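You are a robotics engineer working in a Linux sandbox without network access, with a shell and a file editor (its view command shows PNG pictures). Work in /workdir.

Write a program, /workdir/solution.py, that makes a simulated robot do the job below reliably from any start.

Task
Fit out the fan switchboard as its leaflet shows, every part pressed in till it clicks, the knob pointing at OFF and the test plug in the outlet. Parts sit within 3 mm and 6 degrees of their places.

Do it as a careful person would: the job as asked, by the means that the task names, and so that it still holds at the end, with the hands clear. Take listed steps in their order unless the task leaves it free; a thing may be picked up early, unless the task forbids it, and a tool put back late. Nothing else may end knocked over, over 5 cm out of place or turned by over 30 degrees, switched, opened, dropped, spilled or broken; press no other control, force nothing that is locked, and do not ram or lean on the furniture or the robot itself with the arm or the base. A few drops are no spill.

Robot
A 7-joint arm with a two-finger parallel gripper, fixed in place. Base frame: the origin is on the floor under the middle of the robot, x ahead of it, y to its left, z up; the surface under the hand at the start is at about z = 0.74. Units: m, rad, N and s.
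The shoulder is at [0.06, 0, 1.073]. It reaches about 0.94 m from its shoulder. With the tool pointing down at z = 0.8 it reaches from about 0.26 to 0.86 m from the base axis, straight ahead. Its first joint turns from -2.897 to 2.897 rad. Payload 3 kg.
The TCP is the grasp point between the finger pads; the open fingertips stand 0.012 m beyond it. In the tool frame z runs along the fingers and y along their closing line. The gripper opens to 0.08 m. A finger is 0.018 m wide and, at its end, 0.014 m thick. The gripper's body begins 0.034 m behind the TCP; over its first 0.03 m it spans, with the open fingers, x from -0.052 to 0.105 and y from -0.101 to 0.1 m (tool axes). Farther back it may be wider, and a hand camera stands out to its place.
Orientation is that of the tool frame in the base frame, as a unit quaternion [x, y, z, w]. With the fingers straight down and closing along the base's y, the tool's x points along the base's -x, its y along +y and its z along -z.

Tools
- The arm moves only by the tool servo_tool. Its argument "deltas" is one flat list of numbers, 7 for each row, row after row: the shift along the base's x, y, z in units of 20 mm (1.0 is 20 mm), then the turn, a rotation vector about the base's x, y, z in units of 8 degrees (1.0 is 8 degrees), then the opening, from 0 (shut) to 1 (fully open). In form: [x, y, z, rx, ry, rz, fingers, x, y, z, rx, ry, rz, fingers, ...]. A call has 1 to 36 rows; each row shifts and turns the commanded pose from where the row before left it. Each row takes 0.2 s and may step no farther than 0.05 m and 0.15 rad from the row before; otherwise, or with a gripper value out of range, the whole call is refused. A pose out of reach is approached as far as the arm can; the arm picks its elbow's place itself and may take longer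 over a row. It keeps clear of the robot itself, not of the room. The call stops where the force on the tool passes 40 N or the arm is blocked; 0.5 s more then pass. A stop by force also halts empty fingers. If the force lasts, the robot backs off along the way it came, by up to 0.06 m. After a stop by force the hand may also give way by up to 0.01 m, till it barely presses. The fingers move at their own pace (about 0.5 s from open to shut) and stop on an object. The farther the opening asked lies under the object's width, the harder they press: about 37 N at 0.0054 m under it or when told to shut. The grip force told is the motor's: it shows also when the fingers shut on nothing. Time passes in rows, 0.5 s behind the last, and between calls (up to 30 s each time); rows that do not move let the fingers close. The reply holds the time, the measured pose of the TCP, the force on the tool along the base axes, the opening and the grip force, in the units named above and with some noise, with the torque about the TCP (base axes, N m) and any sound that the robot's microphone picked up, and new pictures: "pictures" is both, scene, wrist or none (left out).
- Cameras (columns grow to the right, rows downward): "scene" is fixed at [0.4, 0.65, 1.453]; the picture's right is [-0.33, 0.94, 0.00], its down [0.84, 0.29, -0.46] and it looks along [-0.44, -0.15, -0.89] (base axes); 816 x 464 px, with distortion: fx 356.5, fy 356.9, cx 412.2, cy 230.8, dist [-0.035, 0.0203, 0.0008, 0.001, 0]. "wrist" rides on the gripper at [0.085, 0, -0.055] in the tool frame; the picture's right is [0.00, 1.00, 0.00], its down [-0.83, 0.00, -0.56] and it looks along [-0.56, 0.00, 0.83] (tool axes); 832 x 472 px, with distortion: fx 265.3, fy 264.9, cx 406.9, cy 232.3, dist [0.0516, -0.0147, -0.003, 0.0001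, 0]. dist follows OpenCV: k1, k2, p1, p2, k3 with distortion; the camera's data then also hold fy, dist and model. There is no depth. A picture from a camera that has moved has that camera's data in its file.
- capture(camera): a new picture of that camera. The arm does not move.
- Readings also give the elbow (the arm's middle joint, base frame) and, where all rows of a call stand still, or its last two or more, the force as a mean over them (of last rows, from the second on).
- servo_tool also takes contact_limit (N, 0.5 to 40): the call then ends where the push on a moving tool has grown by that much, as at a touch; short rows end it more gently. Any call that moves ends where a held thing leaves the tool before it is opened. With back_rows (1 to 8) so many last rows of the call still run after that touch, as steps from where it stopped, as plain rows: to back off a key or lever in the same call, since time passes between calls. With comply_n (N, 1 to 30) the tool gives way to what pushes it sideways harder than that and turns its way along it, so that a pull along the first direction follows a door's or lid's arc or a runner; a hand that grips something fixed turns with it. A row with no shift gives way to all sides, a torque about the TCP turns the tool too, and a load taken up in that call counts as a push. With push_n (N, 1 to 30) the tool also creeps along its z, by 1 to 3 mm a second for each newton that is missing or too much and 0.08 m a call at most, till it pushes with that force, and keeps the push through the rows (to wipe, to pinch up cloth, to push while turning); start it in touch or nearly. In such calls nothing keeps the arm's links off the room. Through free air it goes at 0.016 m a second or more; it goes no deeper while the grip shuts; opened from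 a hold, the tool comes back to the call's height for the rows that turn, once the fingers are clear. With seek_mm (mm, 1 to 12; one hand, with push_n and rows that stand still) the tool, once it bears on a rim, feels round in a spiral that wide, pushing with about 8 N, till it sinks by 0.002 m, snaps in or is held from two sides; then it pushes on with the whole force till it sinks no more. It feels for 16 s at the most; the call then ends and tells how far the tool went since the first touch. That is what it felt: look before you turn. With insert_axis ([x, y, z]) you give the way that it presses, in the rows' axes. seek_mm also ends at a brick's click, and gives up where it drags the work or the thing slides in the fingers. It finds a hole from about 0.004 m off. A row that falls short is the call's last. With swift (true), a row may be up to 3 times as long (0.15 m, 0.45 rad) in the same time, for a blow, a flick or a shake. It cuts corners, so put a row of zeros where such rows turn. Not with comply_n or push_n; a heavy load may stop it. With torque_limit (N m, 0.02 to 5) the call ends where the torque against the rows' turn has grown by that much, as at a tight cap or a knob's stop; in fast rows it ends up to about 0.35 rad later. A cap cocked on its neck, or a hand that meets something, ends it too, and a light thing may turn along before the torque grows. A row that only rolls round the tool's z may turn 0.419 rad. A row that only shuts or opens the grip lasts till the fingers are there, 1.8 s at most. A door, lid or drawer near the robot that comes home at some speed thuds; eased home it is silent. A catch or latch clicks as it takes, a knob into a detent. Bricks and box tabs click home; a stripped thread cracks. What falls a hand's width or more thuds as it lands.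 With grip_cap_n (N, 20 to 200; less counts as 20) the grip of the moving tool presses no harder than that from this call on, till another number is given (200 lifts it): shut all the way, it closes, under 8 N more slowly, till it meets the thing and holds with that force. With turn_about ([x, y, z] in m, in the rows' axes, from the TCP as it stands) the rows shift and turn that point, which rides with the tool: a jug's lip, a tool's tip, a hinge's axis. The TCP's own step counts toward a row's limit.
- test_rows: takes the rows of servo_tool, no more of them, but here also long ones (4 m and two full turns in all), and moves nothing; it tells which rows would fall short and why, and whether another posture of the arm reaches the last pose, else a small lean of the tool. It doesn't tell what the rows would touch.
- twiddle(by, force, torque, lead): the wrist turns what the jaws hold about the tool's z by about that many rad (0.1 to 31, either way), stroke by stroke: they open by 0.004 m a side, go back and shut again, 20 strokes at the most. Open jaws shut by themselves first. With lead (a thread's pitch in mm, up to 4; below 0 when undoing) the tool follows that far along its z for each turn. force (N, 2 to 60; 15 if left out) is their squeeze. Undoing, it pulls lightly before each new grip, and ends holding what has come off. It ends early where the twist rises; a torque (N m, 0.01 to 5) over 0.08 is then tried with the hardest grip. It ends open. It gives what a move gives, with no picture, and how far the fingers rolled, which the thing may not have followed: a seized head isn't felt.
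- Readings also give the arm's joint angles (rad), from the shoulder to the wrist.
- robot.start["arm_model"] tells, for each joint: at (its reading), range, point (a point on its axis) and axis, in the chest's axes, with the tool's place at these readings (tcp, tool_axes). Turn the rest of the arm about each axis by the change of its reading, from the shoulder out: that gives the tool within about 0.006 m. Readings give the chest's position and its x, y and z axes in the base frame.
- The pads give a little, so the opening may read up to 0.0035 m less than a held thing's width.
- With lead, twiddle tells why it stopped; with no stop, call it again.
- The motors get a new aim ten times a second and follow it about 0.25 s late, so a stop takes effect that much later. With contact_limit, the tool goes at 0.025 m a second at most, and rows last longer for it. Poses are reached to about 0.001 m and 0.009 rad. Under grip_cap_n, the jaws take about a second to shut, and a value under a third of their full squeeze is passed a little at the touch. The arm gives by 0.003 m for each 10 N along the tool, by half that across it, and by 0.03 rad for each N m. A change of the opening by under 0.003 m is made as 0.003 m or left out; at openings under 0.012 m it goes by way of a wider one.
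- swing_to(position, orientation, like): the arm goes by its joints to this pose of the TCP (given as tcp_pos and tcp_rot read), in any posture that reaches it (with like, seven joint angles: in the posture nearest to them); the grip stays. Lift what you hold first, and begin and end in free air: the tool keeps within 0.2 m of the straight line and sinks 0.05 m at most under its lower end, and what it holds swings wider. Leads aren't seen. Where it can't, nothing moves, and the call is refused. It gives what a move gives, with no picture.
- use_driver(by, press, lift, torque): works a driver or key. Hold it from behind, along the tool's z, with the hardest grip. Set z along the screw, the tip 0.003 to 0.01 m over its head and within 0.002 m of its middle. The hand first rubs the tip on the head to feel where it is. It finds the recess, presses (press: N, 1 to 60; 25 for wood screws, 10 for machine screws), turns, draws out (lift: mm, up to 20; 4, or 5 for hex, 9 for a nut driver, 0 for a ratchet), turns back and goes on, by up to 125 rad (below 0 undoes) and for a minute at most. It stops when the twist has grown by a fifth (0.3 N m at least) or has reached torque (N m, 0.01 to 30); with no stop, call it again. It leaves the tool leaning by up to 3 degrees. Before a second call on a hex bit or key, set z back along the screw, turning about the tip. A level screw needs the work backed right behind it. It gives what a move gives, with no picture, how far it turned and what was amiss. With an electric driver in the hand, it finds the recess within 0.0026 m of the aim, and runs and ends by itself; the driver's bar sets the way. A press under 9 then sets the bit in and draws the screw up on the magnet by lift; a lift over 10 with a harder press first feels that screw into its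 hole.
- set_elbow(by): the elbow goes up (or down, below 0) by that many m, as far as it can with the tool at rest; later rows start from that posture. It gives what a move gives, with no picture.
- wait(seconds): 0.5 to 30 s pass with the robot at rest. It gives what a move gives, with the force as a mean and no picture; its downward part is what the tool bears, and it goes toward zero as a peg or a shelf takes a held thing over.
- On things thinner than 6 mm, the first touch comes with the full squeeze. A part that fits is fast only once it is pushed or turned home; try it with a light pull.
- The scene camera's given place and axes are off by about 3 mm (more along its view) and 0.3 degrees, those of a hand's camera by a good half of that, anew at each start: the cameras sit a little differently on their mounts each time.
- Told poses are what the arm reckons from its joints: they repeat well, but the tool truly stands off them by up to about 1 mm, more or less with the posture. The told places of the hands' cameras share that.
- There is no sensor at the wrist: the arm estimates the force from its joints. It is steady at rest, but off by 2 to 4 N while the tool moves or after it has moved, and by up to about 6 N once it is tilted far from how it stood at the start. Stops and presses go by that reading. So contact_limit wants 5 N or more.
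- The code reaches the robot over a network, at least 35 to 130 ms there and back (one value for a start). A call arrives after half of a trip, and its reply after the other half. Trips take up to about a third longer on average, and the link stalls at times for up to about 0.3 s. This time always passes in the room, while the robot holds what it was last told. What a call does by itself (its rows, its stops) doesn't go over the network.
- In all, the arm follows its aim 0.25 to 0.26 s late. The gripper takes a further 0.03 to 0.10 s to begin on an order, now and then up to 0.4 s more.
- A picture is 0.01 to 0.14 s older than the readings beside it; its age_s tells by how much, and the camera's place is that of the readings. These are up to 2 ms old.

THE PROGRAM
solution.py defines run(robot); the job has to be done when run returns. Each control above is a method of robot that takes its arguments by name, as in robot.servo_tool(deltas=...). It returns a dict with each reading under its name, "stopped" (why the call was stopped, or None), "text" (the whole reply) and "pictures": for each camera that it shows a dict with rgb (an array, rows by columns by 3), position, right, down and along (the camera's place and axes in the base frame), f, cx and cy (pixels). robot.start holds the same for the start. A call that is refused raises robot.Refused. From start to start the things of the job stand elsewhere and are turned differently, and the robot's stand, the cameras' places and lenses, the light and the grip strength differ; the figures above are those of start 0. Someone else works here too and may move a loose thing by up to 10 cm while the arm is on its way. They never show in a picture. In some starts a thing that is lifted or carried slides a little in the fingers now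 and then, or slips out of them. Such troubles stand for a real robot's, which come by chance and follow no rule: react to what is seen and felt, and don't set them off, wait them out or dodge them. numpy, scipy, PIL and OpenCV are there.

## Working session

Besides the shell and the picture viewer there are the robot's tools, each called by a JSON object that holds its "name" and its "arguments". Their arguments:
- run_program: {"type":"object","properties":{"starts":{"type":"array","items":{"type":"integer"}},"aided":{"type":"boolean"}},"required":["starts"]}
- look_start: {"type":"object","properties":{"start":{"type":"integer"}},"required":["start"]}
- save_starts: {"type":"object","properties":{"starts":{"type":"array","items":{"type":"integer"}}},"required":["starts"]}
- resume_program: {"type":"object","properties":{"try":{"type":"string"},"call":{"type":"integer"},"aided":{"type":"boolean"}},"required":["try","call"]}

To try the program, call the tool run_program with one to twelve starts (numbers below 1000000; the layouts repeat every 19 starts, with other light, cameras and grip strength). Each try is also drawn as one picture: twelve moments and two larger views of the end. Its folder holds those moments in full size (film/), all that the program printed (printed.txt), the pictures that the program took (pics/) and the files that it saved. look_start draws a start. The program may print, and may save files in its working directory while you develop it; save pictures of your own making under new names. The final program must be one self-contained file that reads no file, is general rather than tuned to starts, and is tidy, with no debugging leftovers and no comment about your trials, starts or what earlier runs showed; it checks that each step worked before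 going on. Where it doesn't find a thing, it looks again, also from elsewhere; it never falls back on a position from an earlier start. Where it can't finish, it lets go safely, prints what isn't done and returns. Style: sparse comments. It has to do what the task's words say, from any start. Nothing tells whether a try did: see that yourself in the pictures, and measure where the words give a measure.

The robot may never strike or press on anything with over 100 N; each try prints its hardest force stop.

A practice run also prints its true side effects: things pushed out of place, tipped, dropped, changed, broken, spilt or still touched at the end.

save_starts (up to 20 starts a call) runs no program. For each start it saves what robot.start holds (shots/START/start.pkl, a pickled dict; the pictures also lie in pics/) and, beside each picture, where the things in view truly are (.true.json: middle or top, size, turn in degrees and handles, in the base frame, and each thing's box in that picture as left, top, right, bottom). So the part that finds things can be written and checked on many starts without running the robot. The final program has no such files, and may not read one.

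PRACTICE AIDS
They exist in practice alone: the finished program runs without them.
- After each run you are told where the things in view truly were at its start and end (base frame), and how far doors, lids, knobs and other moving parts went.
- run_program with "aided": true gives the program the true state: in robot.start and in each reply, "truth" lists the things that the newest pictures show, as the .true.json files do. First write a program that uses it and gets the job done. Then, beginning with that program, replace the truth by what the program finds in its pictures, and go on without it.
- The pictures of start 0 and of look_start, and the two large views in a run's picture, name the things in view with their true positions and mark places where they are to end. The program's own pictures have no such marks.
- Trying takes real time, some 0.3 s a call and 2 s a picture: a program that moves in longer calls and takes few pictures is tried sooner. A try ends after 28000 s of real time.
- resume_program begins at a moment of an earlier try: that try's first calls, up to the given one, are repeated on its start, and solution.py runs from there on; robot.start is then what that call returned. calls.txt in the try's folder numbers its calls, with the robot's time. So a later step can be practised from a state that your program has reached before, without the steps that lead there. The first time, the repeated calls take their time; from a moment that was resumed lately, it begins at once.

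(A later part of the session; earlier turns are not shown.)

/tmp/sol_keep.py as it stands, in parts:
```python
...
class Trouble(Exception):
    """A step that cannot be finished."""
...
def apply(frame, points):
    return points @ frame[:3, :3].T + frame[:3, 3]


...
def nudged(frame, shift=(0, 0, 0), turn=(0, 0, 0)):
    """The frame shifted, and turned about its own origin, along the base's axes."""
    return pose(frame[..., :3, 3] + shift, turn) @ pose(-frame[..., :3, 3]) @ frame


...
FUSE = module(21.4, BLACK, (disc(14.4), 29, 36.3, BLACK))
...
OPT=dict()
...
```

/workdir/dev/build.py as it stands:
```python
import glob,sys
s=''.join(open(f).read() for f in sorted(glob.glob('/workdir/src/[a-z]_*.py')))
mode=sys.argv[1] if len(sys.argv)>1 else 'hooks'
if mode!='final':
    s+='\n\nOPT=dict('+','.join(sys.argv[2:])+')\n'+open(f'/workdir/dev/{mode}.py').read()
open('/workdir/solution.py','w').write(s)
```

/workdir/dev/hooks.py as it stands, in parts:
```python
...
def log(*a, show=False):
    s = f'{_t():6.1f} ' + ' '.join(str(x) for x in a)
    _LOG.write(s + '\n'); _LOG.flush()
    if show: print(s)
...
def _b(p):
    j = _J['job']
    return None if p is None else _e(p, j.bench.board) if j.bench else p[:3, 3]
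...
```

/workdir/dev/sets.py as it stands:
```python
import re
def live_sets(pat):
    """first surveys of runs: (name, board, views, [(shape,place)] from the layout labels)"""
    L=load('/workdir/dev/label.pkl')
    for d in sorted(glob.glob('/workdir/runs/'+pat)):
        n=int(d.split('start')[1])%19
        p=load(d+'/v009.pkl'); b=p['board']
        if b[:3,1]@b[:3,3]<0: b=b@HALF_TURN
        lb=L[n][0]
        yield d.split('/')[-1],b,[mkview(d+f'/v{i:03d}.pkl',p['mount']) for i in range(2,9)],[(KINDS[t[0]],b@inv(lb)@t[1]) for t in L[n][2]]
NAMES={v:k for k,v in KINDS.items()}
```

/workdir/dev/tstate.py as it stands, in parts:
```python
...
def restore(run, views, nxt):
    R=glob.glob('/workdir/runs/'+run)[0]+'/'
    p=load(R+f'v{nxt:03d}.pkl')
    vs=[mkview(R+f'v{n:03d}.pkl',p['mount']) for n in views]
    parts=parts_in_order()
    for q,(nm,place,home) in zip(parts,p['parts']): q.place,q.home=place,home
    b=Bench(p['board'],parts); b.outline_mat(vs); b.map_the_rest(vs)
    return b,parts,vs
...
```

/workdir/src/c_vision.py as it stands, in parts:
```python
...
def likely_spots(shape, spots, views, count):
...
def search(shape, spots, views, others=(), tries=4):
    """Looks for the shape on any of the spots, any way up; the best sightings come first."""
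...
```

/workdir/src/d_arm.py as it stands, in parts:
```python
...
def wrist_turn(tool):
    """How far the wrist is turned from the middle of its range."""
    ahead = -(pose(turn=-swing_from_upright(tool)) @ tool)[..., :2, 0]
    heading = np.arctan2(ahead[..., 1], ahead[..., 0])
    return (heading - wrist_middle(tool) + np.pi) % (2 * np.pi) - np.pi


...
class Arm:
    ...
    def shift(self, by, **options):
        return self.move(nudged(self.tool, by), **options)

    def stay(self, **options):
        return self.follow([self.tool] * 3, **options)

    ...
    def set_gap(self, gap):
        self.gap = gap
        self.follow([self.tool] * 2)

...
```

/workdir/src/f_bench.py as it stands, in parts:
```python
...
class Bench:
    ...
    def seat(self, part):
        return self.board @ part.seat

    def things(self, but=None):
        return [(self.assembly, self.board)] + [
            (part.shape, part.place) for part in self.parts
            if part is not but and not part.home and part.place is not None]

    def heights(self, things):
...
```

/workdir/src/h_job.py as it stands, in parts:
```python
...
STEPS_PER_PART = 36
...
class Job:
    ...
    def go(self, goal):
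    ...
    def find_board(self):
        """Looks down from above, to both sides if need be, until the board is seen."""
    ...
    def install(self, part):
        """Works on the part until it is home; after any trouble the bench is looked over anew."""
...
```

```bash
cd /workdir && cat src/d_arm.py src/e_parts.py src/f_bench.py src/g_plan.py
```

```text
# ---------------------------------------------------------------- arm

STIFFNESS = 3000.0
FIRM = 29.0


def swing_from_upright(tool):
    axis = np.cross(-Z, tool[..., :3, 2])
    return unit(axis) * lean(tool)[..., None]


def lean(tool):
    return np.arccos(np.clip(-tool[..., 2, 2], -1, 1))


def wrist_middle(tool):
    return np.arctan2(tool[..., 1, 3], tool[..., 0, 3]) + 42 * DEG


def wrist_turn(tool):
    """How far the wrist is turned from the middle of its range."""
    ahead = -(pose(turn=-swing_from_upright(tool)) @ tool)[..., :2, 0]
    heading = np.arctan2(ahead[..., 1], ahead[..., 0])
    return (heading - wrist_middle(tool) + np.pi) % (2 * np.pi) - np.pi


def heading_and_tilt(tool):
    """The heading is unwound so that turning between two of them stays in the wrist's range."""
    heading = wrist_middle(tool) + wrist_turn(tool)
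    return heading, apply(pose(turn=-Z * heading), swing_from_upright(tool))


def way_between(start, end, step=0.035, twist=0.14):
    (h0, t0), (h1, t1) = heading_and_tilt(start), heading_and_tilt(end)
    shift, turn = end[:3, 3] - start[:3, 3], turn_between(start, end)
    direct = norm(turn) < 0.1
    angle = norm(turn) if direct else abs(h1 - h0) + norm(t1 - t0)
    count = int(max(1, np.ceil(norm(shift) / step), np.ceil(angle / twist)))
    shares = np.arange(1, count + 1)[:, None] / count
    if direct:
        return nudged(start, shift * shares, turn * shares)
    return (pose(start[:3, 3] + shift * shares, Z * (h0 + (h1 - h0) * shares))
            @ pose(turn=t0 + (t1 - t0) * shares) @ DOWN)


def way_through(stops, **steps):
    """Poses from the first stop to the last; each stop comes twice, so as not to be cut off."""
    way = [stops[0]]
    for stop in stops[1:]:
        if not np.allclose(way[-1], stop, atol=1e-5):
            way += [*way_between(way[-1], stop, **steps), stop]
    return np.array(way[:-1] if len(way) > 1 else way * 2)


class Arm:
    """The arm counts a part as clicked from its click until it is heard to pop out."""

    def __init__(self, robot):
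        self.robot = robot
        self.state = robot.start
        self.gap = self.opening
        self.clicked = False

    @property
    def tool(self):
        return pose(self.state["tcp_pos"], Rotation.from_quat(self.state["tcp_rot"]).as_rotvec())

    @property
    def opening(self):
        return self.state["opening"]

    @property
    def push(self):
        return self.state["ft_force"][2]

    def rows(self, way):
        return [float(value) for start, end in zip(way, way[1:]) for value in (
            *(end[:3, 3] - start[:3, 3]) / 0.02, *turn_between(start, end) / (8 * DEG),
            min(self.gap / 0.08, 1))]

    def follow(self, way, **options):
        """Runs through the poses and tells whether nothing stopped it."""
        for first in range(0, len(way) - 1, 36):
            self.state = self.robot.servo_tool(deltas=self.rows(way[first:first + 37]), **options)
            heard = "".join(line for line in self.state["text"].splitlines()
                            if line.startswith("heard"))
            self.clicked = (self.clicked or "snap" in heard or "click" in heard) and "pop" not in heard
            if self.state["stopped"]:
                return False
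        return True

    def move(self, *stops, step=0.035, **options):
        return self.follow(way_through([self.tool, *stops], step=step), **options)

    def shift(self, by, **options):
        return self.move(nudged(self.tool, by), **options)

    def stay(self, **options):
        return self.follow([self.tool] * 3, **options)

    def push_until_click(self):
        """Pushes down step by step, firmly at most, and eases off again."""
        for _ in range(14):
            if self.clicked or self.push > FIRM or not self.shift(-Z * 2.5 * MM):
                break
        if self.push > 3:
            self.shift(Z * self.push / STIFFNESS)

    def set_gap(self, gap):
        self.gap = gap
        self.follow([self.tool] * 2)

    def reaches(self, *stops):
        way = [self.tool]
        for stop in stops:
            way += list(way_between(way[-1], stop, step=0.4, twist=0.7))
        return "fall short" not in self.robot.test_rows(deltas=self.rows(way))["text"]


# ---------------------------------------------------------------- parts

GRIP = np.dtype([("tool", float, (4, 4)), ("point", float, 3), ("width", float), ("gap", float),
                 ("cost", float), ("seats", bool)])


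def grips_round(point, heading, width, depths, seats=False, cost=0.0, pitches=range(0, 360, 15)):
    """Grips from all round a closing line, with the tips going those depths beyond the point."""
    point = np.array(point) * MM
    return [(hand_pose(point, (heading + side) * DEG, pitch * DEG) @ pose(Z * (depth - 12) * MM),
             point, width * MM, (width + slack) * MM,
             cost + 0.12 * (depths[0] - depth) + 0.05 * (13 - slack), seats and pitch == 0)
            for side, pitch, depth, slack in product((0, 180), pitches, depths, (13, 7))]


def alike(grips, grip):
    return norm(grips.tool[:, :3, :3] - grip.tool[:3, :3], axis=(1, 2)) < 0.01


@dataclass(eq=False)
class Part:
    """The seat is in the board's frame; the part first meets the board a stroke above it.

    It can be pressed at the points (x, y, z, finger gap), rights itself from its tilt and
    may be left turned by its play."""
    name: str
    shape: Shape
    seat: np.ndarray
    stroke: float
    grips: np.ndarray
    press_points: list
    reversible: bool = False
    tilt: float = 18 * DEG
    play: float = 6 * DEG
    place: np.ndarray = None
    failed_grasps: list = field(default_factory=list)
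    offered: bool = False
    presses: int = 0
    home: bool = False

    def likenesses(self, place):
        return place @ pose(turn=Z * np.pi * np.arange(1 + self.reversible)[:, None])

    def seen_from(self, goal):
        return max(inv(goal) @ self.likenesses(self.place), key=lambda offset: offset[0, 0])

    def misfit(self, goal):
        """The sideways shift, the rise of the highest corner and the turn against that place."""
        offset = self.seen_from(goal)
        moves = apply(offset, self.shape.corners) - self.shape.corners
        return (norm(moves.mean(0)[:2]), moves[:, 2].max(),
                norm(Rotation.from_matrix(offset[:3, :3]).as_rotvec()))


def parts_in_order():
    def part(name, shape, x, z, stroke, grips, press_points, **details):
        return Part(name, shape, pose(np.array([x, 0, z]) * MM), stroke * MM,
                    np.array(grips, GRIP).view(np.recarray), np.array(press_points) * MM, **details)

    def module_part(name, shape, x):
        width = np.ptp(shape.corners[:, 0]) / MM
        grips = (grips_round((0, 0, 25), 0, 45, (4,), seats=True)
                 + grips_round((0, 0, 25), 0, 45, (-1,), cost=0.6)
                 + grips_round((0, 0, 25), 90, width, (4, -1))
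                 + grips_round((0, 0, 8), 0, 40, (4,), cost=0.6, pitches=range(90, 271, 30)))
        return part(name, shape, x, -18, 18, grips, [(0, 0, 29, 38)], reversible=width < 30)

    frame_grips = grips_round((104.1, 0, 7), 90, 26.75, (2.5,), seats=True)
    for x, y in product((0, -60, 60), (-35.4, 35.4)):
        frame_grips += grips_round((x, y, 7), 0, 24.15, (2.5,), seats=x == 0, cost=abs(x) / 100)
    knob_grips = [grip for aside in range(-80, 90, 20) for grip in grips_round(
        (0, 0, 10), 90 + aside, 24, (4, 0), seats=True, cost=abs(aside) / 300)]
    plug_grips = (grips_round((0, 0, 30), 0, 40, (9, 3), seats=True)
                  + grips_round((0, -10, 30), 90, 38, (9, 3)))
    return [module_part("fuse", FUSE, -78.75), module_part("lamp", LAMP, -56.25),
            module_part("first switch", SWITCH, -33.75), module_part("second switch", SWITCH, 33.75),
            module_part("regulator", REGULATOR, 0), module_part("outlet", OUTLET, 67.5),
            part("cover frame", FRAME, 0, 0, 11, frame_grips,
                 [(x, 0, 9, 60) for x in (0, -70, 70)], reversible=True),
            part("knob", KNOB, 0, 11, 10, knob_grips, [(0, 0, 17, 0)], play=3 * DEG),
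            part("test plug", PLUG, 67.5, -6, 17, plug_grips, [(0, 0, 43, 0)], tilt=9 * DEG)]


# ---------------------------------------------------------------- the bench

CELL = 2 * MM
CELL_X, CELL_Y = np.arange(-0.42, 0.46, CELL), np.arange(-0.40, 0.46, CELL)
MARGINS = np.float32([-12, -8, -4, 0, 2, 4, 6, 8, 10, 14, 20]) * MM
LEAFLET_SLOPE = 2.0


def cell_of(points):
    return (np.rint((points[..., :2] - [CELL_X[0], CELL_Y[0]]) / CELL).astype(np.int32)
            .clip(0, [len(CELL_X) - 1, len(CELL_Y) - 1]))


def distance_to(cells):
    return cv2.distanceTransform(np.uint8(~cells), cv2.DIST_L2, 5) * CELL


def hand_lumps():
    """Lumps (x, y, z, half size, side on which it moves with the opening) that fill the hand."""
    finger = [(x, y, 12) for x in (-9, -3, 3, 9) for y in (0, 5, 10, 14)]
    finger += [(x, y, z) for x in (-9, 0, 9) for y, z in ((0, 3), (14, 3), (14, -6), (21, -14),
                                                          (27, -22))]
    body = [(x, y, -40) for x in np.linspace(-46, 46, 8) for y in np.linspace(-95, 95, 15)]
    body += [(x, y, z) for x in (-46, 46) for y in np.linspace(-95, 95, 7) for z in (-60, -85)]
    camera = [(x, y, z) for x in (60, 73, 86, 99) for y in (-24, -8, 8, 24) for z in (-47, -75)]
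    return np.array([(x * MM, side * y * MM, z * MM, 0, side) for x, y, z in finger for side in (-1, 1)]
                    + [(*np.multiply(point, MM), 8 * MM, 0) for point in body + camera])


HAND = hand_lumps()


class Relief:
    """Heights over the bench, for telling how much room a point has, or how much it lacks."""

    def __init__(self, frame, heights):
        self.to_bench = inv(frame)
        self.widened = np.dstack([(cv2.dilate if margin > 0 else cv2.erode)(
            np.float32(heights),
            cv2.getStructuringElement(cv2.MORPH_ELLIPSE, (2 * round(abs(margin) / CELL) + 1,) * 2))
            for margin in MARGINS])

    def room(self, points):
        points = apply(self.to_bench, points)
        cells = cell_of(points)
        above = np.float32(points[..., 2:]) - self.widened[cells[..., 0], cells[..., 1]]
        return np.minimum(above, MARGINS).max(-1)

    def hand_room(self, tools, gaps):
        fingers = (tools[:, :3, 1] * np.reshape(gaps, (-1, 1)) / 2)[:, None] * HAND[:, 4:]
        room = (self.room(apply_each(tools, HAND[:, :3]) + fingers) - HAND[:, 3]).min(1)
        along = tools[:, :3, 2]
        inward = -tools[:, :3, 3] * [1, 1, 0]
        inward = unit(inward - along * (inward * along).sum(1, keepdims=True))
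        wrist = tools[:, :3, 3] - 0.21 * along + 0.088 * inward
        under_wrist = wrist[:, None] + raised(np.vstack([disc(9), disc(110)]), -65)
        return np.minimum(room, self.room(under_wrist).min(1))


class Bench:
    """Where things are. Its frame lies on the mat under the board, with y away from the robot."""

    def __init__(self, board, parts):
        self.board, self.parts = board, parts
        self.frame = board @ pose(Z * BOARD.corners[:, 2].min(),
                                  Z * np.pi * (board[:3, 1] @ board[:3, 3] < 0))
        self.floor = apply(self.frame, grid(CELL_X, CELL_Y, [0.0])[:, :, 0])
        self.mat = self.bare = np.ones(self.floor.shape[:2], bool)
        self.leaflets, self.clutter = np.zeros((2, *self.mat.shape))

    @property
    def assembly(self):
        shape = BOARD
        for part in self.parts:
            if part.home:
                shape = shape.joined(part.shape, part.seat[:3, 3])
        return shape

    def seat(self, part):
        return self.board @ part.seat

    def things(self, but=None):
        return [(self.assembly, self.board)] + [
            (part.shape, part.place) for part in self.parts
            if part is not but and not part.home and part.place is not None]

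    def heights(self, things):
        heights = np.zeros(self.mat.shape, np.float32)
        blocks = [apply(inv(self.frame) @ place, block) for shape, place in things
                  for block in shape.blocks]
        for block in sorted(blocks, key=lambda block: block[:, 2].max()):
            cv2.fillConvexPoly(heights, cv2.convexHull(cell_of(block)[:, ::-1].copy()),
                               block[:, 2].max())
        return heights

    def reliefs(self, but=None):
        """What is known to be in the way, and that together with what only may be."""
        known = np.maximum(self.heights(self.things(but)), self.leaflets)
        return Relief(self.frame, known), Relief(self.frame, np.maximum(known, self.clutter))

    def outline_mat(self, views):
        green = sum(view.colours[(*view.cells(view.project(self.floor)), MAT)] > 0.5
                    for view in views)
        green = cv2.morphologyEx(np.uint8(green > 0), cv2.MORPH_OPEN, np.ones((5, 5)))
        self.bare = green > 0
        self.mat = cv2.fillConvexPoly(0 * green, cv2.convexHull(cv2.findNonZero(green)), 1) > 0

    def map_the_rest(self, views):
        """Finds the leaflets and other things by where they hide the mat."""
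        things = self.things()
        levels = np.arange(0, 40, 6) * MM
        points = self.floor + Z * levels[:, None, None, None]
        green, strange = np.zeros((2, *points.shape[:-1]), int)
        for view in views:
            cells = view.cells(view.project(points))
            mat = view.colours[..., MAT] > 0.5
            known = view.cover([apply(place, block) for shape, place in things
                                for block in shape.blocks], 3)
            green += mat[cells]
            strange += (view.usable & ~mat & ~known)[cells]
        filled = np.cumprod((green == 0) & (strange >= 2), axis=0).sum(0)
        clutter = cv2.morphologyEx(np.float32(filled * 5.5 * MM), cv2.MORPH_OPEN, np.ones((3, 3)))
        self.clutter = np.where(self.mat, clutter, (0.35 * distance_to(self.mat)).clip(0, 0.04))

        bare = np.uint8((green[0] > strange[0]) | (self.heights(things) > 0))
        _, patches, sizes, _ = cv2.connectedComponentsWithStats(
            cv2.morphologyEx(bare, cv2.MORPH_OPEN, np.ones((3, 3))))
        bare = patches == 1 + sizes[1:, cv2.CC_STAT_AREA].argmax()
        ends = np.where(bare, CELL_Y, -1).max(1)
        seen = (ends > 0.1) & (bare.sum(1) * CELL > 0.2)
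        foot = np.interp(CELL_X, CELL_X[seen], median_filter(ends[seen], 75))
        self.leaflets = (LEAFLET_SLOPE * (CELL_Y - foot[:, None] + 3 * MM)).clip(0, 0.27)
        self.leaflets[:3] = np.maximum(self.leaflets[:3], 0.15)

    def spots(self):
        """Where loose parts may stand: on hidden patches of the mat, on all of it, or anywhere."""
        heights = self.heights(self.things()[:1])
        tops = self.floor + Z * heights[..., None]
        mat = self.mat & (heights < 0.03)
        patches = mat & ~self.bare & (distance_to(self.bare) < 0.03)
        return [tops[::step, ::step][cells[::step, ::step]]
                for cells, step in ((patches, 2), (mat, 3), (distance_to(self.mat) < 0.09, 3))]

    def free_spots(self, part, count):
        room = distance_to(self.heights(self.things(part)) + self.leaflets + self.clutter > 0)
        awkward = (0.3 * (abs(norm(self.floor[..., :2], axis=-1) - 0.53) - 0.12).clip(0)
                   + 0.3 * (CELL_Y - 0.08).clip(0)
                   + 0.03 * norm(self.floor - self.frame[:3, 3], axis=-1))
        merit = (room.clip(0, part.shape.radius + 0.03) - awkward)[::2, ::2].ravel()
        spots = self.floor[::2, ::2].reshape(-1, 3)[np.argsort(-merit)[:3000]]
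        return distinct(spots, lambda a, b: norm(a - b) < 0.06, count)


# ---------------------------------------------------------------- planning

HOVER = 0.045
REGRASP_COST = 2.5


def wrist_costs(tools):
    turn = np.abs(wrist_turn(tools))
    return np.where(turn < 170 * DEG, (turn / (170 * DEG)) ** 6 + (lean(tools) / (40 * DEG)) ** 2,
                    np.inf)


def grip_costs(reliefs, tools, grips):
    """How awkward each grip is with the tool at those poses."""
    costs = grips.cost + wrist_costs(tools)
    costs[(lean(tools) > 63 * DEG) | (np.abs(tools[:, 2, 1]) > 0.5)] = np.inf
    open_ = np.isfinite(costs)
    room, likely_room = (relief.hand_room(tools[open_], grips.gap[open_]) for relief in reliefs)
    costs[open_] += np.where(room > 1.9 * MM, 5 * np.exp(-room.clip(0) / (2 * MM)), np.inf)
    costs[open_] += (np.minimum(room, 4 * MM) - likely_room).clip(0) / (3 * MM)
    costs[open_] += (-likely_room).clip(0) / MM
    return costs


def taking(place, grips):
    """Tool poses for those grips. A closing line that is nearly level is made quite so."""
    tools, points = place @ grips.tool, apply(place, grips.point)
    slope = tools[..., 2:3, 1]
    turn = unit(np.cross(Z, tools[..., :3, 1])) * np.arcsin(slope * (np.abs(slope) < 0.3))
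    return pose(points, turn) @ pose(-points) @ tools


def setting_down(part, rest, held):
    """Tool poses that leave the part at rest; it is let go tilted where that spares the hand."""
    tools = rest @ held
    excess = (lean(tools) - 20 * DEG).clip(0, part.tilt)
    tools = nudged(tools, turn=-unit(swing_from_upright(tools)) * excess[:, None])
    lowest = apply_each(tools @ inv(held), part.shape.corners)[..., 2].min(1)
    return nudged(tools, Z * (apply(rest, part.shape.corners)[:, 2].min() - lowest[:, None]))


def resting_places(bench, part, relief):
    sides = ways_up(part.shape)
    turns = pose(turn=Z * np.arange(12)[:, None] * 30 * DEG)[:, None] @ sides
    turns = (pose(-bench.frame[:3, 3]) @ bench.frame @ turns).reshape(-1, 4, 4)
    rests = np.vstack([set_on(part.shape, turns, spot)
                       for spot in bench.free_spots(part, 18 // len(sides))])
    room = relief.room(apply_each(rests, part.shape.skin[0]) + Z * 0.01).min(1)
    return rests[room > 5 * MM]


def plan_move(bench, arm, part):
    """Chooses a grip, and a rest to set the part down at where it must be taken again first.

    Returns the part's place as it is to be thought of, the grip, and the rest or None."""
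    reliefs, grips = bench.reliefs(but=part), part.grips
    places = part.likenesses(part.place)
    grasps = np.array([taking(place, grips) for place in places])
    picking = np.array([grip_costs(reliefs, tools, grips) for tools in grasps])
    for failed in part.failed_grasps:
        picking += 2 * np.exp(-2 * norm((grasps - failed) * [1, 1, 1, 40], axis=(2, 3)) ** 2)
    ends = bench.seat(part) @ grips.tool
    seating = np.where(grips.seats, wrist_costs(ends), np.inf)
    rests, ends, onward = [None], [ends], [seating]

    if (picking + seating).min() > REGRASP_COST + 1:
        options = resting_places(bench, part, reliefs[1])
        releases = [setting_down(part, rest, grips.tool) for rest in options]
        leaving = np.array([grip_costs(reliefs, tools, grips) for tools in releases])
        retaking = np.array([grip_costs(reliefs, rest @ grips.tool, grips) for rest in options])
        still_to_go = seating
        for _ in range(3 * bool(len(options))):
            by_rest = REGRASP_COST + leaving + (retaking + still_to_go).min(1, keepdims=True)
            still_to_go = np.minimum(seating, by_rest.min(0))
        if len(options):
            rests, ends, onward = rests + list(options), ends + releases, onward + list(by_rest)

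    totals = picking[:, None] + np.array(onward)
    for _ in range(20):
        which, where, how = np.unravel_index(totals.argmin(), totals.shape)
        if np.isinf(totals.min()):
            break
        grasp, end = grasps[which, how], ends[where][how]
        fetch = nudged(grasp, Z * HOVER), grasp, nudged(grasp, Z * HOVER)
        if arm.reaches(*fetch, nudged(end, Z * HOVER), end):
            return places[which], grips[how], rests[where]
        if arm.reaches(*fetch):
            totals[:, where, alike(grips, grips[how])] = np.inf
        else:
            totals[which, :, alike(grips, grips[how])] = np.inf
    raise Trouble(f"the hand finds no way to take the {part.name}")


def plan_route(bench, start, goal, gap, load):
    """Stops that take the hand, and the points of its load, up, across and down to the goal."""
    relief = bench.reliefs()[1]
    away = bench.frame[:3, 1]
    for lift, limit in sorted(product(np.arange(0, 0.16, 0.012), (0.3, 0.12, 0.06, 0, -0.06)),
                              key=lambda option: option[0] - 0.15 * option[1]):
        first, last = (at_height(end, max(start[2, 3], goal[2, 3]) + lift) for end in (start, goal))
        across = [first, *(nudged(end, -away * max(away @ (end - bench.frame)[:3, 3] - limit, 0))
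                           for end in (first, last)), last]
        way = way_through(across, step=0.008, twist=0.05)
        room = min(relief.hand_room(way, gap).min(), relief.room(apply_each(way, load)).min())
        if room > 9 * MM:
            break
    return [*across, goal]
```

```bash
cd /workdir && cat dev/hooks.py dev/crop.py dev/tstate.py dev/ed.py; cat dev/ins.py
```

```text
# ---- dev hooks
import pickle, time, traceback
np.set_printoptions(precision=1, suppress=True, linewidth=200)
_LOG = open('log.txt', 'w')
_J = {}
def _t(): return _J['job'].arm.state.get('t', 0) if 'job' in _J else 0
def log(*a, show=False):
    s = f'{_t():6.1f} ' + ' '.join(str(x) for x in a)
    _LOG.write(s + '\n'); _LOG.flush()
    if show: print(s)
def _e(a, b):
    d = inv(b) @ a; return np.r_[d[:3, 3] / MM, Rotation.from_matrix(d[:3, :3]).as_rotvec() / DEG]
def _b(p):
    j = _J['job']
    return None if p is None else _e(p, j.bench.board) if j.bench else p[:3, 3]
_N = dict(calls=0, views=0)
_init = Job.__init__
def _i(self, robot):
    _init(self, robot); _J['job'] = self
    for p in self.parts[:OPT.get('SKIP', 0)]: p.home = True
Job.__init__ = _i
_follow = Arm.follow
def _f(self, way, **o):
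    r = _follow(self, way, **o); _N['calls'] += -(-(len(way) - 1) // 36)
    extra = [l[:60] for l in self.state['text'].splitlines() if l.startswith(('heard', 'stopped', 'the tool went'))]
    log(f"   #{_N['calls']} n{len(way)-1}", o or '', _b(self.tool), 'miss', _e(self.tool, way[-1]), 'F', self.state['ft_force'], f'op {self.opening*1000:.1f}', extra or '')
    return r
Arm.follow = _f
_reach = Arm.reaches
def _r(self, *s):
    r = _reach(self, *s); _N['calls'] += 1
    if not r: log('   no reach', _b(s[-1]))
    return r
Arm.reaches = _r
_look = Job.look
def _l(self):
    v = _look(self); _N['views'] += 1
    p = dict(self.arm.state['pictures']['wrist']); p['tool'] = v.tool; p['opening'] = self.arm.opening; p['truth'] = self.arm.state.get('truth'); p['mount'] = self.mount
    if self.bench: p['board'] = self.bench.board
    p['parts'] = [(q.name, q.place, q.home) for q in self.parts]; p['held'] = self.held and (self.held.name, self.hold)
    pickle.dump(p, open(f"v{_N['views']:03d}.pkl", 'wb')); log('  view', _N['views'])
    return v
Job.look = _l
_track = track
def track(shape, places, views, likely, possible, others=(), tool=None):
    s = _track(shape, places, views, likely, possible, others, tool); place = places[0]
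    log('  track', _b(s.place), 'moved', _e(s.place, place), f'e{s.edges:.2f} c{s.colour:.2f} m{s.marks:.2f}')
    return s
_plan = plan_move
def plan_move(bench, arm, part):
    t0 = time.process_time(); r = _plan(bench, arm, part)
    log(' plan', part.name, 'grip', _e(r[1].tool, DOWN), f'gap {r[1].gap*1000:.0f}', 'rest', _b(r[2]), f'{time.process_time()-t0:.1f}s')
    return r
def _wrap(name, after=None):
    f = getattr(Job, name)
    def g(self, *a, **k):
        log(name, *[x.name for x in a if isinstance(x, Part)], f"(call {_N['calls']})")
        try: r = f(self, *a, **k)
        except Trouble as t:
            if name == 'advance': log('TROUBLE', t, show='practice' not in str(t))
            raise
        if after: after(self, *a)
        return r
    setattr(Job, name, g)
def _sv(self):
    log(' board', self.bench.board[:3, 3] * 1000, 'mount', _e(self.mount, np.eye(4)))
    for p in self.parts:
        if not p.home: log('  ', p.name, _b(p.place))
    h = np.maximum(self.bench.heights(self.bench.things()), self.bench.leaflets)
    im = np.dstack([self.bench.clutter * 5000, h * 3000, self.bench.mat * 60]).clip(0, 255).astype(np.uint8)
    cv2.imwrite(f'map{self.surveys}.png', np.rot90(im))
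_wrap('survey', _sv)
for _n in ('advance', 'take', 'insert', 'set_down', 'press', 'free_hand', 'line_up', 'ease_frame_down', 'turn_to_off'): _wrap(_n)
_wrap('inspect', lambda self, part: log(' seen', part.name, 'click' if self.arm.clicked else 'no click', _e(part.seen_from(self.bench.seat(part)), np.eye(4))))
_run = run
def run(robot):
    try: _run(robot)
    except Exception:
        log(traceback.format_exc(), show=True)
    log('end', _N, show=True)
if OPT.get('DROP'):
    _go = Job.go; _rng = np.random.default_rng(); _drops = {}
    def _g(self, goal):
        if self.held and _drops.get(self.held.name, 0) < OPT.get('MAXD', 1) and _rng.random() < OPT['DROP']:
            _drops[self.held.name] = _drops.get(self.held.name, 0) + 1
            load = apply(inv(self.hold), np.vstack([self.held.shape.skin[0], self.held.shape.corners]))
            way = way_through([self.arm.tool, *plan_route(self.bench, self.arm.tool, goal, self.arm.gap, load)])
            k = int(_rng.integers(0, max(1, min(len(way) - 2, 14))))
            rows = self.arm.rows(way[:k + 3]); wide = min(1, (self.arm.opening + 0.01) / 0.08)
            for i in range(k, len(rows) // 7): rows[7 * i + 6] = wide
            self.arm.state = self.arm.robot.servo_tool(deltas=rows); _N['calls'] += 1
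            log('   DROPPED', self.held.name, 'row', k, _b(self.arm.tool))
            self.arm.stay() if 0 else None
            self.arm.gap = wide * 0.08; self.arm.stay(); self.arm.set_gap(0)
            raise Trouble('practice drop')
        return _go(self, goal)
    Job.go = _g
# usage: crop.py RUN namepart v1 v2 ... : crops round the true place of that thing
exec(open('/workdir/dev/lib.py').read())
ims=[]
for spec in sys.argv[1:]:
    run,name,vs=spec.split(':'); R=glob.glob('/workdir/runs/'+run)[0]+'/'
    for n in map(int,vs.split(',')):
        p=load(R+f'v{n:03d}.pkl'); v=mkview(R+f'v{n:03d}.pkl',p['mount'])
        ts=[t for t in v.truth if name in t['name']]
        if not ts: print(n,'not in view'); continue
        for t in ts:
            c=np.array(t['centre']); print(run,n,t['name'],(apply(inv(p['board']),c)*1000).round(1),{k:t[k] for k in t if k not in('name','centre','box')})
            u=v.project(c).astype(int); r=int(265*0.06/norm(c-v.eye))
            im=cv2.getRectSubPix(v.rgb.astype(np.uint8),(2*r,2*r),tuple(map(float,u)))[::-1,::-1,::-1]
            ims.append(cv2.resize(im,(300,300),interpolation=cv2.INTER_CUBIC))
tile(ims,min(len(ims),5),maxw=1500)
exec(open('/workdir/dev/lib.py').read())
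def restore(run, views, nxt):
    R=glob.glob('/workdir/runs/'+run)[0]+'/'
    p=load(R+f'v{nxt:03d}.pkl')
    vs=[mkview(R+f'v{n:03d}.pkl',p['mount']) for n in views]
    parts=parts_in_order()
    for q,(nm,place,home) in zip(parts,p['parts']): q.place,q.home=place,home
    b=Bench(p['board'],parts); b.outline_mat(vs); b.map_the_rest(vs)
    return b,parts,vs
class FakeArm:
    def reaches(s,*a): return True
class F:
    def __init__(s,n): s.n='/workdir/src/'+n; s.t=open(s.n).read()
    def __enter__(s): return s
    def __exit__(s,e,*a):
        if e is None: open(s.n,'w').write(s.t)
    def rep(s,a,b):
        assert s.t.count(a)==1,(s.t.count(a),a)
        s.t=s.t.replace(a,b)
    def between(s,a,b,new):
        i=s.t.index(a); j=s.t.index(b,i); s.t=s.t[:i]+new+s.t[j:]
# usage: ins.py RUNGLOB -> one line per part: what it took
import sys,glob,re
for d in sorted(glob.glob('/workdir/runs/'+sys.argv[1])):
    cur=None; out={}
    for l in open(d+'/log.txt'):
        m=re.match(r'\s*[\d.]+ advance (.*) \(',l)
        if m: cur=m.group(1); out.setdefault(cur,'')
        if cur is None: continue
        for k,c in ((' survey (','S'),(' take ','t'),(' plan ','.'),(' set_down','R'),(' line_up','L'),(' press ','P'),(' ease_frame','E'),(' turn_to_off','O'),('TROUBLE','!'),('force on the tool passed','F'),('heard: snap','*'),('heard: pop','o'),('heard: thud','~'),('left the tool','v'),('DROPPED','D')):
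            if k in l: out[cur]+=c
        if 'push_n' in l and 'snap' not in l: out[cur]+='?'
    print(d.split('/')[-1],' '.join(f"{k.split()[-1][:4]}:{v}" for k,v in out.items()))
```

```bash
cd /workdir && python3 dev/build.py final && tail -5 solution.py && OMP_NUM_THREADS=1 python3 dev/crop.py 024_start100:fuse:21,22,23,24,25 024_start102:fuse:18,19,20,21,22
```

```text
    except (Trouble, robot.Refused) as trouble:
        print(f"Stopped: {trouble}.")
    job.withdraw()
    left = [part.name for part in job.parts if not part.home]
    print(f"Not fitted: {', '.join(left)}." if left else "All parts have clicked home.")
024_start100 21 black fuse module [-24.9 -34.1  19.3] {'size': [0.022, 0.045, 0.036], 'yaw': 77.0, 'tilt': 0, 'foot_top_z': [0.78, 0.816]}
024_start100 22 black fuse module [-24.9 -34.1  19.3] {'size': [0.022, 0.045, 0.036], 'yaw': 77.0, 'tilt': 0, 'foot_top_z': [0.78, 0.816]}
024_start100 23 black fuse module [-24.9 -34.1  19.3] {'size': [0.022, 0.045, 0.036], 'yaw': 77.0, 'tilt': 0, 'foot_top_z': [0.78, 0.816]}
024_start100 24 black fuse module [-24.9 -34.1  19.3] {'size': [0.022, 0.045, 0.036], 'yaw': 77.0, 'tilt': 0, 'foot_top_z': [0.78, 0.816]}
024_start100 25 black fuse module [-24.9 -34.1  19.3] {'size': [0.022, 0.045, 0.036], 'yaw': 77.0, 'tilt': 0, 'foot_top_z': [0.78, 0.816]}
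024_start102 18 black fuse module [-3.6  0.4  1.9] {'size': [0.022, 0.045, 0.036], 'yaw': -51.0, 'tilt': 89, 'foot_top_z': [0.758, 0.803]}
024_start102 19 black fuse module [-3.6  0.4  1.9] {'size': [0.022, 0.045, 0.036], 'yaw': -51.0, 'tilt': 89, 'foot_top_z': [0.758, 0.803]}
024_start102 20 black fuse module [-3.6  0.4  1.9] {'size': [0.022, 0.045, 0.036], 'yaw': -51.0, 'tilt': 89, 'foot_top_z': [0.758, 0.803]}
024_start102 21 black fuse module [-3.6  0.4  1.9] {'size': [0.022, 0.045, 0.036], 'yaw': -51.0, 'tilt': 89, 'foot_top_z': [0.758, 0.803]}
024_start102 22 black fuse module [-3.6  0.4  1.9] {'size': [0.022, 0.045, 0.036], 'yaw': -51.0, 'tilt': 89, 'foot_top_z': [0.758, 0.803]}
```

View /workdir/v/a.png

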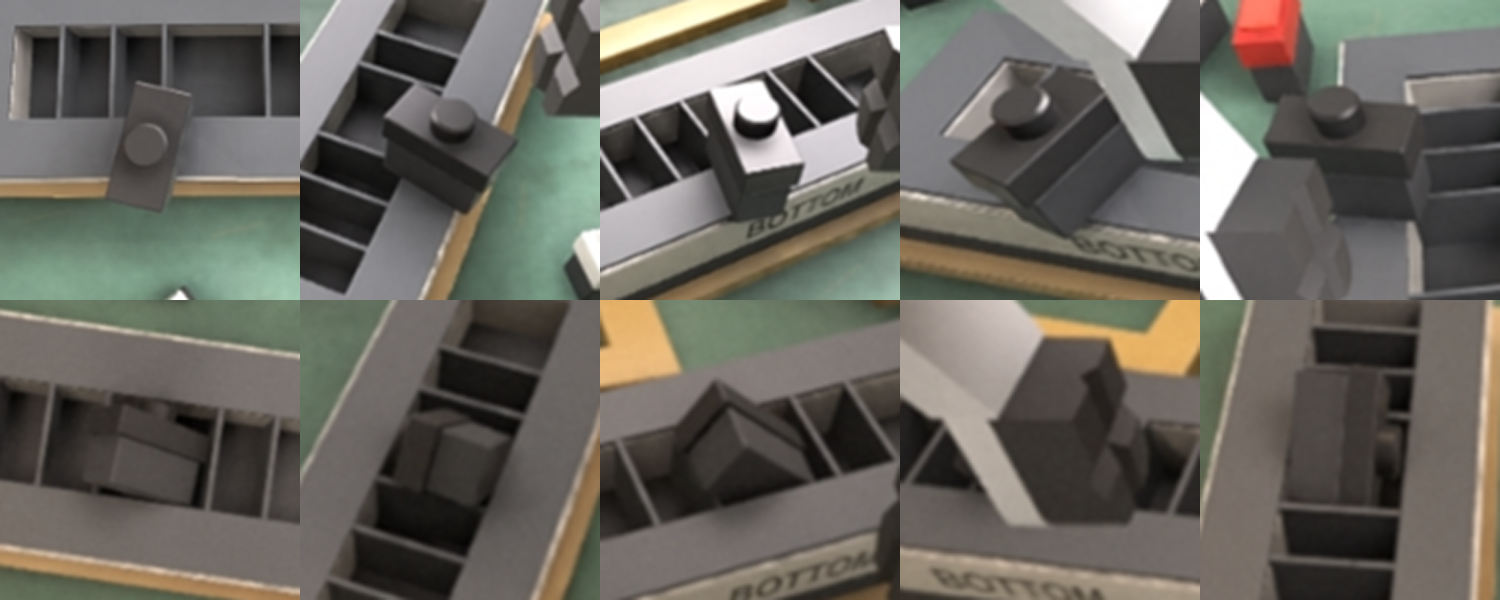

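```bash
cd /workdir && cat dev/lib.py; python3 dev/ins.py '024*'; cat dev/tfind.py
```

```text
import glob,pickle,time,sys
for _f in sorted(glob.glob('/workdir/src/[a-z]_*.py')): exec(compile(open(_f).read(),_f,'exec'))
np.set_printoptions(precision=2,suppress=True,linewidth=170)
def load(f): return pickle.load(open(f,'rb'))
def mkview(f,mount=np.eye(4)):
    p=load(f); tool=p['tool'] if 'tool' in p else None
    if tool is None: tool=np.eye(4); tool[:3,:3]=p['R']; tool[:3,3]=p['tcp']
    v=View(p,tool,p['opening'],mount); v.truth=p.get('truth') or []; v.name=f.split('/')[-1]; return v
KINDS=dict(fuse=FUSE,lamp=LAMP,switch=SWITCH,regulator=REGULATOR,outlet=OUTLET,frame=FRAME,knob=KNOB,plug=PLUG)
def truths(views):
    out=[]
    for v in views:
        for t in v.truth:
            k=[k for k in KINDS if k in t['name'] and 'leaflet' not in t['name']]
            if k and not any(o[0]==k[0] and norm(np.array(o[1]['centre'])-t['centre'])<.005 for o in out): out.append((k[0],t))
    return out
def draw(shape,place,view,z=4,pad=12,others=()):
    pts,_=visible_edges(shape,place,view,others)
    c=view.project(apply(place,shape.corners)); lo=np.clip(c.min(0).astype(int)-pad,0,view.size-9); hi=np.clip(c.max(0).astype(int)+pad,lo+8,view.size)
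    im=cv2.resize(view.rgb[lo[1]:hi[1],lo[0]:hi[0],::-1].astype(np.uint8),None,fx=z,fy=z,interpolation=cv2.INTER_CUBIC)
    for u in (view.project(apply(place,pts))-lo+.5)*z-.5: cv2.circle(im,(int(u[0]*16),int(u[1]*16)),14,(255,0,255),-1,cv2.LINE_AA,4)
    return im[::-1,::-1]
def tile(ims,cols,f='/workdir/v/a.png',maxw=1700):
    h=max(i.shape[0] for i in ims); w=max(i.shape[1] for i in ims); rows=-(-len(ims)//cols)
    o=np.zeros((rows*h,cols*w,3),np.uint8)
    for k,i in enumerate(ims): o[k//cols*h:k//cols*h+i.shape[0],k%cols*w:k%cols*w+i.shape[1]]=i
    s=min(1,maxw/o.shape[1],1500/o.shape[0])
    cv2.imwrite(f,cv2.resize(o,None,fx=s,fy=s,interpolation=cv2.INTER_AREA))
def err(a,b):
    d=inv(b)@a; return np.r_[d[:3,3]/MM,Rotation.from_matrix(d[:3,:3]).as_rotvec()/DEG]
024_start100 fuse:St.v!St.Rt..D!S!S!S!S!S!S!S!S!S!St.L* lamp:t.D!St.Rt...L* swit:t.D!St.L* swit:t.D!St.L* regu:t.D!St.v!St.L* outl:t.D!St.L* fram:t.D!St.LEPF* knob:t.L* plug:t.RD!St.Rt..Rt.Rt..L*
024_start101 fuse:St.D!St.Rt.L* lamp:t.D!St.L* swit:t.D!St.L* swit:St.RD~!Stt!S!Stt!Stt!S!Stt!S!S!Stt!Stt!S!S!S!Stt!Stt!Stt!S!Stt!Stt!Stt!S!S!
024_start102 fuse:St.!St.D!S!S!S!S!St.t!S!S!S!S!S!S!S!S!S!S!S!S!S!S!S!St.t!S!S!St.!S!S!S!S!S
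024_start103 fuse:St.D!St.Rt..L* lamp:t.LF* swit:t.D!St.Rt.L* swit:t.Rt.RD!St.Rt.Rt..L* regu:t.D!St.L* outl:t.D!St.L* fram:t.D!St.LP* knob:t.D!St.L* plug:t.D!St.Rt...Rt..L*
exec(open('/workdir/dev/lib.py').read()); exec(open('/workdir/dev/sets.py').read())
class Rb: start=dict(opening=.08)
_s=search; calls=[]
def search(shape,*a,**k):
    r=_s(shape,*a,**k); calls.append((shape,r)); return r
for name,board,vs,th in live_sets(sys.argv[1]):
    j=Job(Rb); j.bench=b=Bench(board,j.parts); b.outline_mat(vs); calls.clear(); t0=time.process_time()
    j.find_parts(vs); out=[]
    for q in j.parts:
        d=min([norm(apply(q.place,q.shape.middle)-apply(pl,k.middle)) for k,pl in th if k is q.shape] or [0]) if q.place is not None else 1
        m=[s for k,r in calls for s in r if s.place is q.place]
        out.append(f"{q.name.split()[-1][:3]}{m[0].merit if m else 0:.2f}"+('!!' if d>.005 else ''))
    fal=[(s.merit,NAMES[k]) for k,r in calls for s in r if not overlaps(k,s.place,b.things()) and all(norm(apply(s.place,k.middle)-apply(pl,kk.middle))>.02 for kk,pl in th)]
    print(name,*out,'searches',len(calls),'false %.2f %s'%max(fal,default=(0,'')),f'{time.process_time()-t0:.0f}s',flush=True)
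```

```bash
cd /workdir && cat > dev/tboardfuse.py <<'EOF'
exec(open('/workdir/dev/tstate.py').read())
for run,vs,nx in (('024_start100',range(21,28),28),('024_start100',range(28,35),35),('024_start102',range(18,25),25),('024_start102',range(25,32),32)):
    b,parts,views=restore(run,vs,nx)
    tr=[t for v in views for t in v.truth if 'black fuse' in t['name']][0]
    c=np.array(tr['centre'])
    h=b.heights(b.things()[:1]); tops=b.floor+Z*h[...,None]
    spots=tops[::2,::2][(h>0.03)[::2,::2]]
    t0=time.process_time()
    ls=likely_spots(FUSE,spots,views,8)
    print(run,'spots',(norm((ls-c)[:,:2],axis=1)*1000).round())
    r=search(FUSE,spots,views,b.things(),tries=6)
    print('  ',[(round(s.merit,2),round(s.edges,2),round(norm(apply(s.place,FUSE.middle)-c)*1000)) for s in r[:6]],f'{time.process_time()-t0:.0f}s')
    r=search(FUSE,np.array([[*c[:2],tr['foot_top_z'][0]]]),views,b.things(),tries=1)
    print('   at truth',[(round(s.merit,2),round(s.edges,2),round(norm(apply(s.place,FUSE.middle)-c)*1000)) for s in r[:6]])
EOF
OMP_NUM_THREADS=1 python3 dev/tboardfuse.py
```

```text
024_start100 spots [98.  5. 58. 41.]
   [(np.float64(1.38), np.float64(0.66), 2), (np.float64(1.09), np.float64(0.26), 96), (np.float64(1.09), np.float64(0.28), 62), (np.float64(1.07), np.float64(0.26), 58), (np.float64(1.06), np.float64(0.29), 10), (np.float64(1.05), np.float64(0.3), 38)] 3s
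   at truth [(np.float64(1.38), np.float64(0.66), 2), (np.float64(1.38), np.float64(0.65), 2), (np.float64(1.1), np.float64(0.34), 3)]
024_start100 spots [98. 53.  5. 65.]
   [(np.float64(1.13), np.float64(0.32), 41), (np.float64(1.11), np.float64(0.27), 9), (np.float64(1.09), np.float64(0.3), 30), (np.float64(1.08), np.float64(0.28), 87), (np.float64(1.05), np.float64(0.23), 58), (np.float64(1.04), np.float64(0.25), 10)] 3s
   at truth [(np.float64(1.45), np.float64(0.71), 3), (np.float64(1.45), np.float64(0.71), 3), (np.float64(1.11), np.float64(0.3), 11)]
024_start102 spots [54. 59.  2.]
   [(np.float64(1.22), np.float64(0.39), 16), (np.float64(1.08), np.float64(0.23), 12), (np.float64(1.02), np.float64(0.26), 50), (np.float64(1.01), np.float64(0.25), 50), (np.float64(0.99), np.float64(0.26), 55), (np.float64(0.99), np.float64(0.23), 50)] 2s
   at truth [(np.float64(1.14), np.float64(0.28), 7), (np.float64(1.11), np.float64(0.26), 5), (np.float64(1.11), np.float64(0.26), 3)]
024_start102 spots [13. 63. 70. 31.]
   [(np.float64(1.18), np.float64(0.29), 29), (np.float64(1.11), np.float64(0.27), 35), (np.float64(1.07), np.float64(0.31), 23), (np.float64(1.05), np.float64(0.3), 9), (np.float64(1.0), np.float64(0.21), 46), (np.float64(0.96), np.float64(0.24), 67)] 2s
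   at truth [(np.float64(1.12), np.float64(0.32), 8), (np.float64(1.11), np.float64(0.35), 9), (np.float64(1.03), np.float64(0.26), 6)]
```

```bash
cd /workdir && for f in runs/0{17,18,19,20,21,22,23,24}_*/log.txt; do grep -H -B3 "left the tool" $f | grep -E "left the tool|take|insert|set_down" | cut -c1-190 ; done | sed 's/runs\///; s/\/log.txt//' | head -50
```

```text
018_start2- 238.0 insert outlet (call 117)
018_start2: 239.6    #118 n16  [-140.4  -99.4   66.   147.6 -102.6   -0. ] miss [-207.9   99.5  -13.4   -0.5    0.1   69.6] F [1.7, 0.2, -2.7] op 0.0 ['stopped in row 6: the hel
020_start18- 253.1 insert outlet (call 117)
020_start18: 255.1    #118 n12  [ -34.3  -32.1   65.8 -178.5   20.     0.9] miss [-101.9   31.9  -13.1   -0.1   -0.5   12.8] F [0.6, 0.5, -0.2] op 0.0 ['stopped in row 7: the he
022_start20-  64.9 insert fuse (call 29)
022_start20:  66.1    #30 n6  [-166.7  -44.9   53.6 -177.    31.5    1.1] miss [-88.1  44.8  -1.1  -0.5  -0.6  20.2] F [-1.0, 0.1, -0.4] op 0.0 ['stopped in row 4: the held thin
022_start20- 669.8 insert fuse (call 281)
022_start20: 671.6    #282 n14  [-111.7 -114.5   53.5  152.6  -94.7    0.5] miss [-33.  114.5   0.4  -0.    0.1  63.6] F [-1.6, 1.2, -0.1] op 0.0 ['stopped in row 6: the held th
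022_start23- 214.9 insert outlet (call 107)
022_start23: 216.6    #108 n21  [  -6.5 -121.7   64.8  142.  -110.     0.4] miss [  74.  -121.6  -11.8    0.3    0.5 -104.5] F [-1.4, 0.4, -0.5] op 0.0 ['stopped in row 6: the h
022_start36: 167.2    #80 n4  [ 107.6 -143.3   38.8  174.4  -42.9    1.1] miss [ 0.1 -0.4 -0.6  0.  -0.2  0.2] F [-2.4, 1.8, 0.7] op 0.9 ['stopped in row 4: the held thing left 
023_start29: 315.7    #159 n4  [  62.4 -123.    38.2  -49.   172.8   -0.2] miss [-0.3  0.1 -0.1  0.  -0.1  0. ] F [0.8, -1.3, 0.7] op 0.0 ['stopped in row 4: the held thing left
023_start29- 366.9 set_down (call 187)
023_start29: 368.5    #188 n19  [  50.8 -121.2   28.3  166.4  -58.6   -1.8] miss [-62.4 -88.7 -35.9   7.7  11.9 -80.4] F [-0.5, -0.7, -0.9] op 0.0 ['stopped in row 6: the held t
024_start100:  64.1    #29 n4  [  70.3  -84.    36.7  100.3 -148.7    0.3] miss [-0.2  0.2  0.4 -0.  -0.1 -0. ] F [0.3, 0.4, 0.9] op 0.0 ['stopped in row 4: the held thing left 
024_start100-1095.5 insert regulator (call 481)
024_start100:1097.6    #482 n26  [ 136.8    2.3   64.4 -165.3   70.3    0.8] miss [-136.7    2.   -11.4   -1.1   -1.4 -133.9] F [-0.5, 0.0, 0.6] op 0.0 ['stopped in row 8: the hgrep: runs/021_*/log.txt: No such file or directory
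```

```bash
cd /workdir && python3 dev/ins.py '02[23]*'
```

```text
022_start19 fuse:St.Rt.L* lamp:t.L* swit:t.L* swit:t.Rt.L* regu:t.L* outl:t.L* fram:t.LEP* knob:t.L* plug:t.Rt..Rt..Rt.!St.L*
022_start20 fuse:St.v!St.!St.!St..!St.!St.!St.!Stt!St.!St.Rt..v!St.!S
022_start21 fuse:St.L*!S lamp:t.L?P* swit:t.L* swit:t.L* regu:t.L?P* outl:t.L* fram:t.LEP* knob:t.L* plug:t.Rt.L*
022_start22 fuse:St.!St.L?P* lamp:t.L* swit:t.LF* swit:t.L* regu:t.L* outl:t.L?*o* fram:t.LEP* knob:t.Rt.L* plug:t.L*
022_start23 fuse:St.L* lamp:t.Rt.L* swit:t.L* swit:t.L* regu:t.L* outl:t.v!St.L* fram:t.LP* knob:t.L*O plug:t.Rt.L*
022_start24 fuse:St.L* lamp:t.L* swit:t.L* swit:t.L* regu:t.L* outl:t.L* fram:t.LP* knob:t.L* plug:t.Rt.L*
022_start36 fuse:St.Rt.LF* lamp:t.L* swit:t.L* swit:t.v!St.L* regu:t.Rt.L?* outl:t.L* fram:t.LEP* knob:t.L* plug:t.Rt.L*
022_start37 fuse:St.L?P* lamp:t.L?P* swit:t.L* swit:t.L* regu:t.L* outl:t.L* fram:t.LP* knob:t.L* plug:t.L*!S
023_start20 fuse:St.L* lamp:t.Rt.L* swit:t.L* swit:t.L* regu:t.L* outl:t.L* fram:t.LP* knob:t.L* plug:t.Rt.L*
023_start25 fuse:St.Rt.L* lamp:t.Rt.L* swit:t.L* swit:t.L* regu:t.L* outl:t.L* fram:t.LFP* knob:t.L* plug:t.L*
023_start26 fuse:St.L* lamp:t.L* swit:t.L* swit:t.L* regu:t.L* outl:t.L* fram:t.LPF* knob:t.L* plug:t.Rt.L*
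023_start27 fuse:St.L* lamp:t.L* swit:t.L* swit:t.L* regu:t.L* outl:t.L* fram:t.LEP* knob:t.!St.L* plug:t.L*
023_start28 fuse:St.L* lamp:t.L* swit:t.L* swit:t.L* regu:t.L* outl:t.L* fram:t.LP* knob:t.L* plug:t.Rt.L*
023_start29 fuse:St.L* lamp:t.L* swit:t.L* swit:t.L* regu:t.L* outl:t.L* fram:t.LP* knob:t.L* plug:t.Rt..v!St.Rv!S!St.Rt..L*
023_start30 fuse:St.Rt.L* lamp:t.L* swit:t.L* swit:t.L* regu:t.L* outl:t.L* fram:t.!St.LEP* knob:t.L* plug:t.L*
023_start31 fuse:St.L* lamp:t.L* swit:t.L* swit:t.L* regu:t.L* outl:t.L* fram:t.LP* knob:t.L* plug:t.L*
```

```bash
cd /workdir && cat >> dev/hooks.py <<'EOF'
if OPT.get('ONBOARD'):
    _rng2 = np.random.default_rng(); _done = set(); _ins = Job.insert
    def _i2(self, part):
        if part.name in _done or len(_done) >= OPT['ONBOARD']: return _ins(self, part)
        _done.add(part.name)
        goal = nudged(self.bench.seat(part) @ self.hold, Z * (part.stroke + 0.025), Z * _rng2.uniform(-1, 1))
        where = apply(self.bench.board, np.array([_rng2.uniform(-0.1, 0.1), _rng2.uniform(-0.04, 0.04), 0]))
        goal[:2, 3] = where[:2]
        if abs(wrist_turn(goal)) > 2.8: goal = nudged(goal, turn=-Z * np.sign(wrist_turn(goal)) * 0.5)
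        self.go(goal)
        rows = self.arm.rows(np.array([goal, nudged(goal, np.r_[_rng2.normal(size=2) * 0.012, 0])] + [goal] * 0))
        rows[6] = min(1, (self.arm.opening + 0.01) / 0.08); self.arm.gap = rows[6] * 0.08
        self.arm.state = self.arm.robot.servo_tool(deltas=rows); self.arm.stay(); self.arm.shift(Z * 0.03); self.arm.set_gap(0)
        log('   DROPPED', part.name, _b(self.arm.tool))
        raise Trouble('practice drop')
    Job.insert = _i2
if OPT.get('STEPS'): STEPS_PER_PART = OPT['STEPS']
if OPT.get('UPTO'):
    def _w(self):
        self.find_board()
        for part in self.parts[:OPT['UPTO']]: self.install(part)
    Job.work = _w
if OPT.get('SURVEYS'):
    _sv2 = Job.survey
    def _s2(self):
        _sv2(self)
        if _done and self.surveys >= OPT['SURVEYS']: raise SystemError('enough')
    Job.survey = _s2
EOF
python3 dev/build.py hooks ONBOARD=1 UPTO=1 SURVEYS=2
```

```text
(no output)
```

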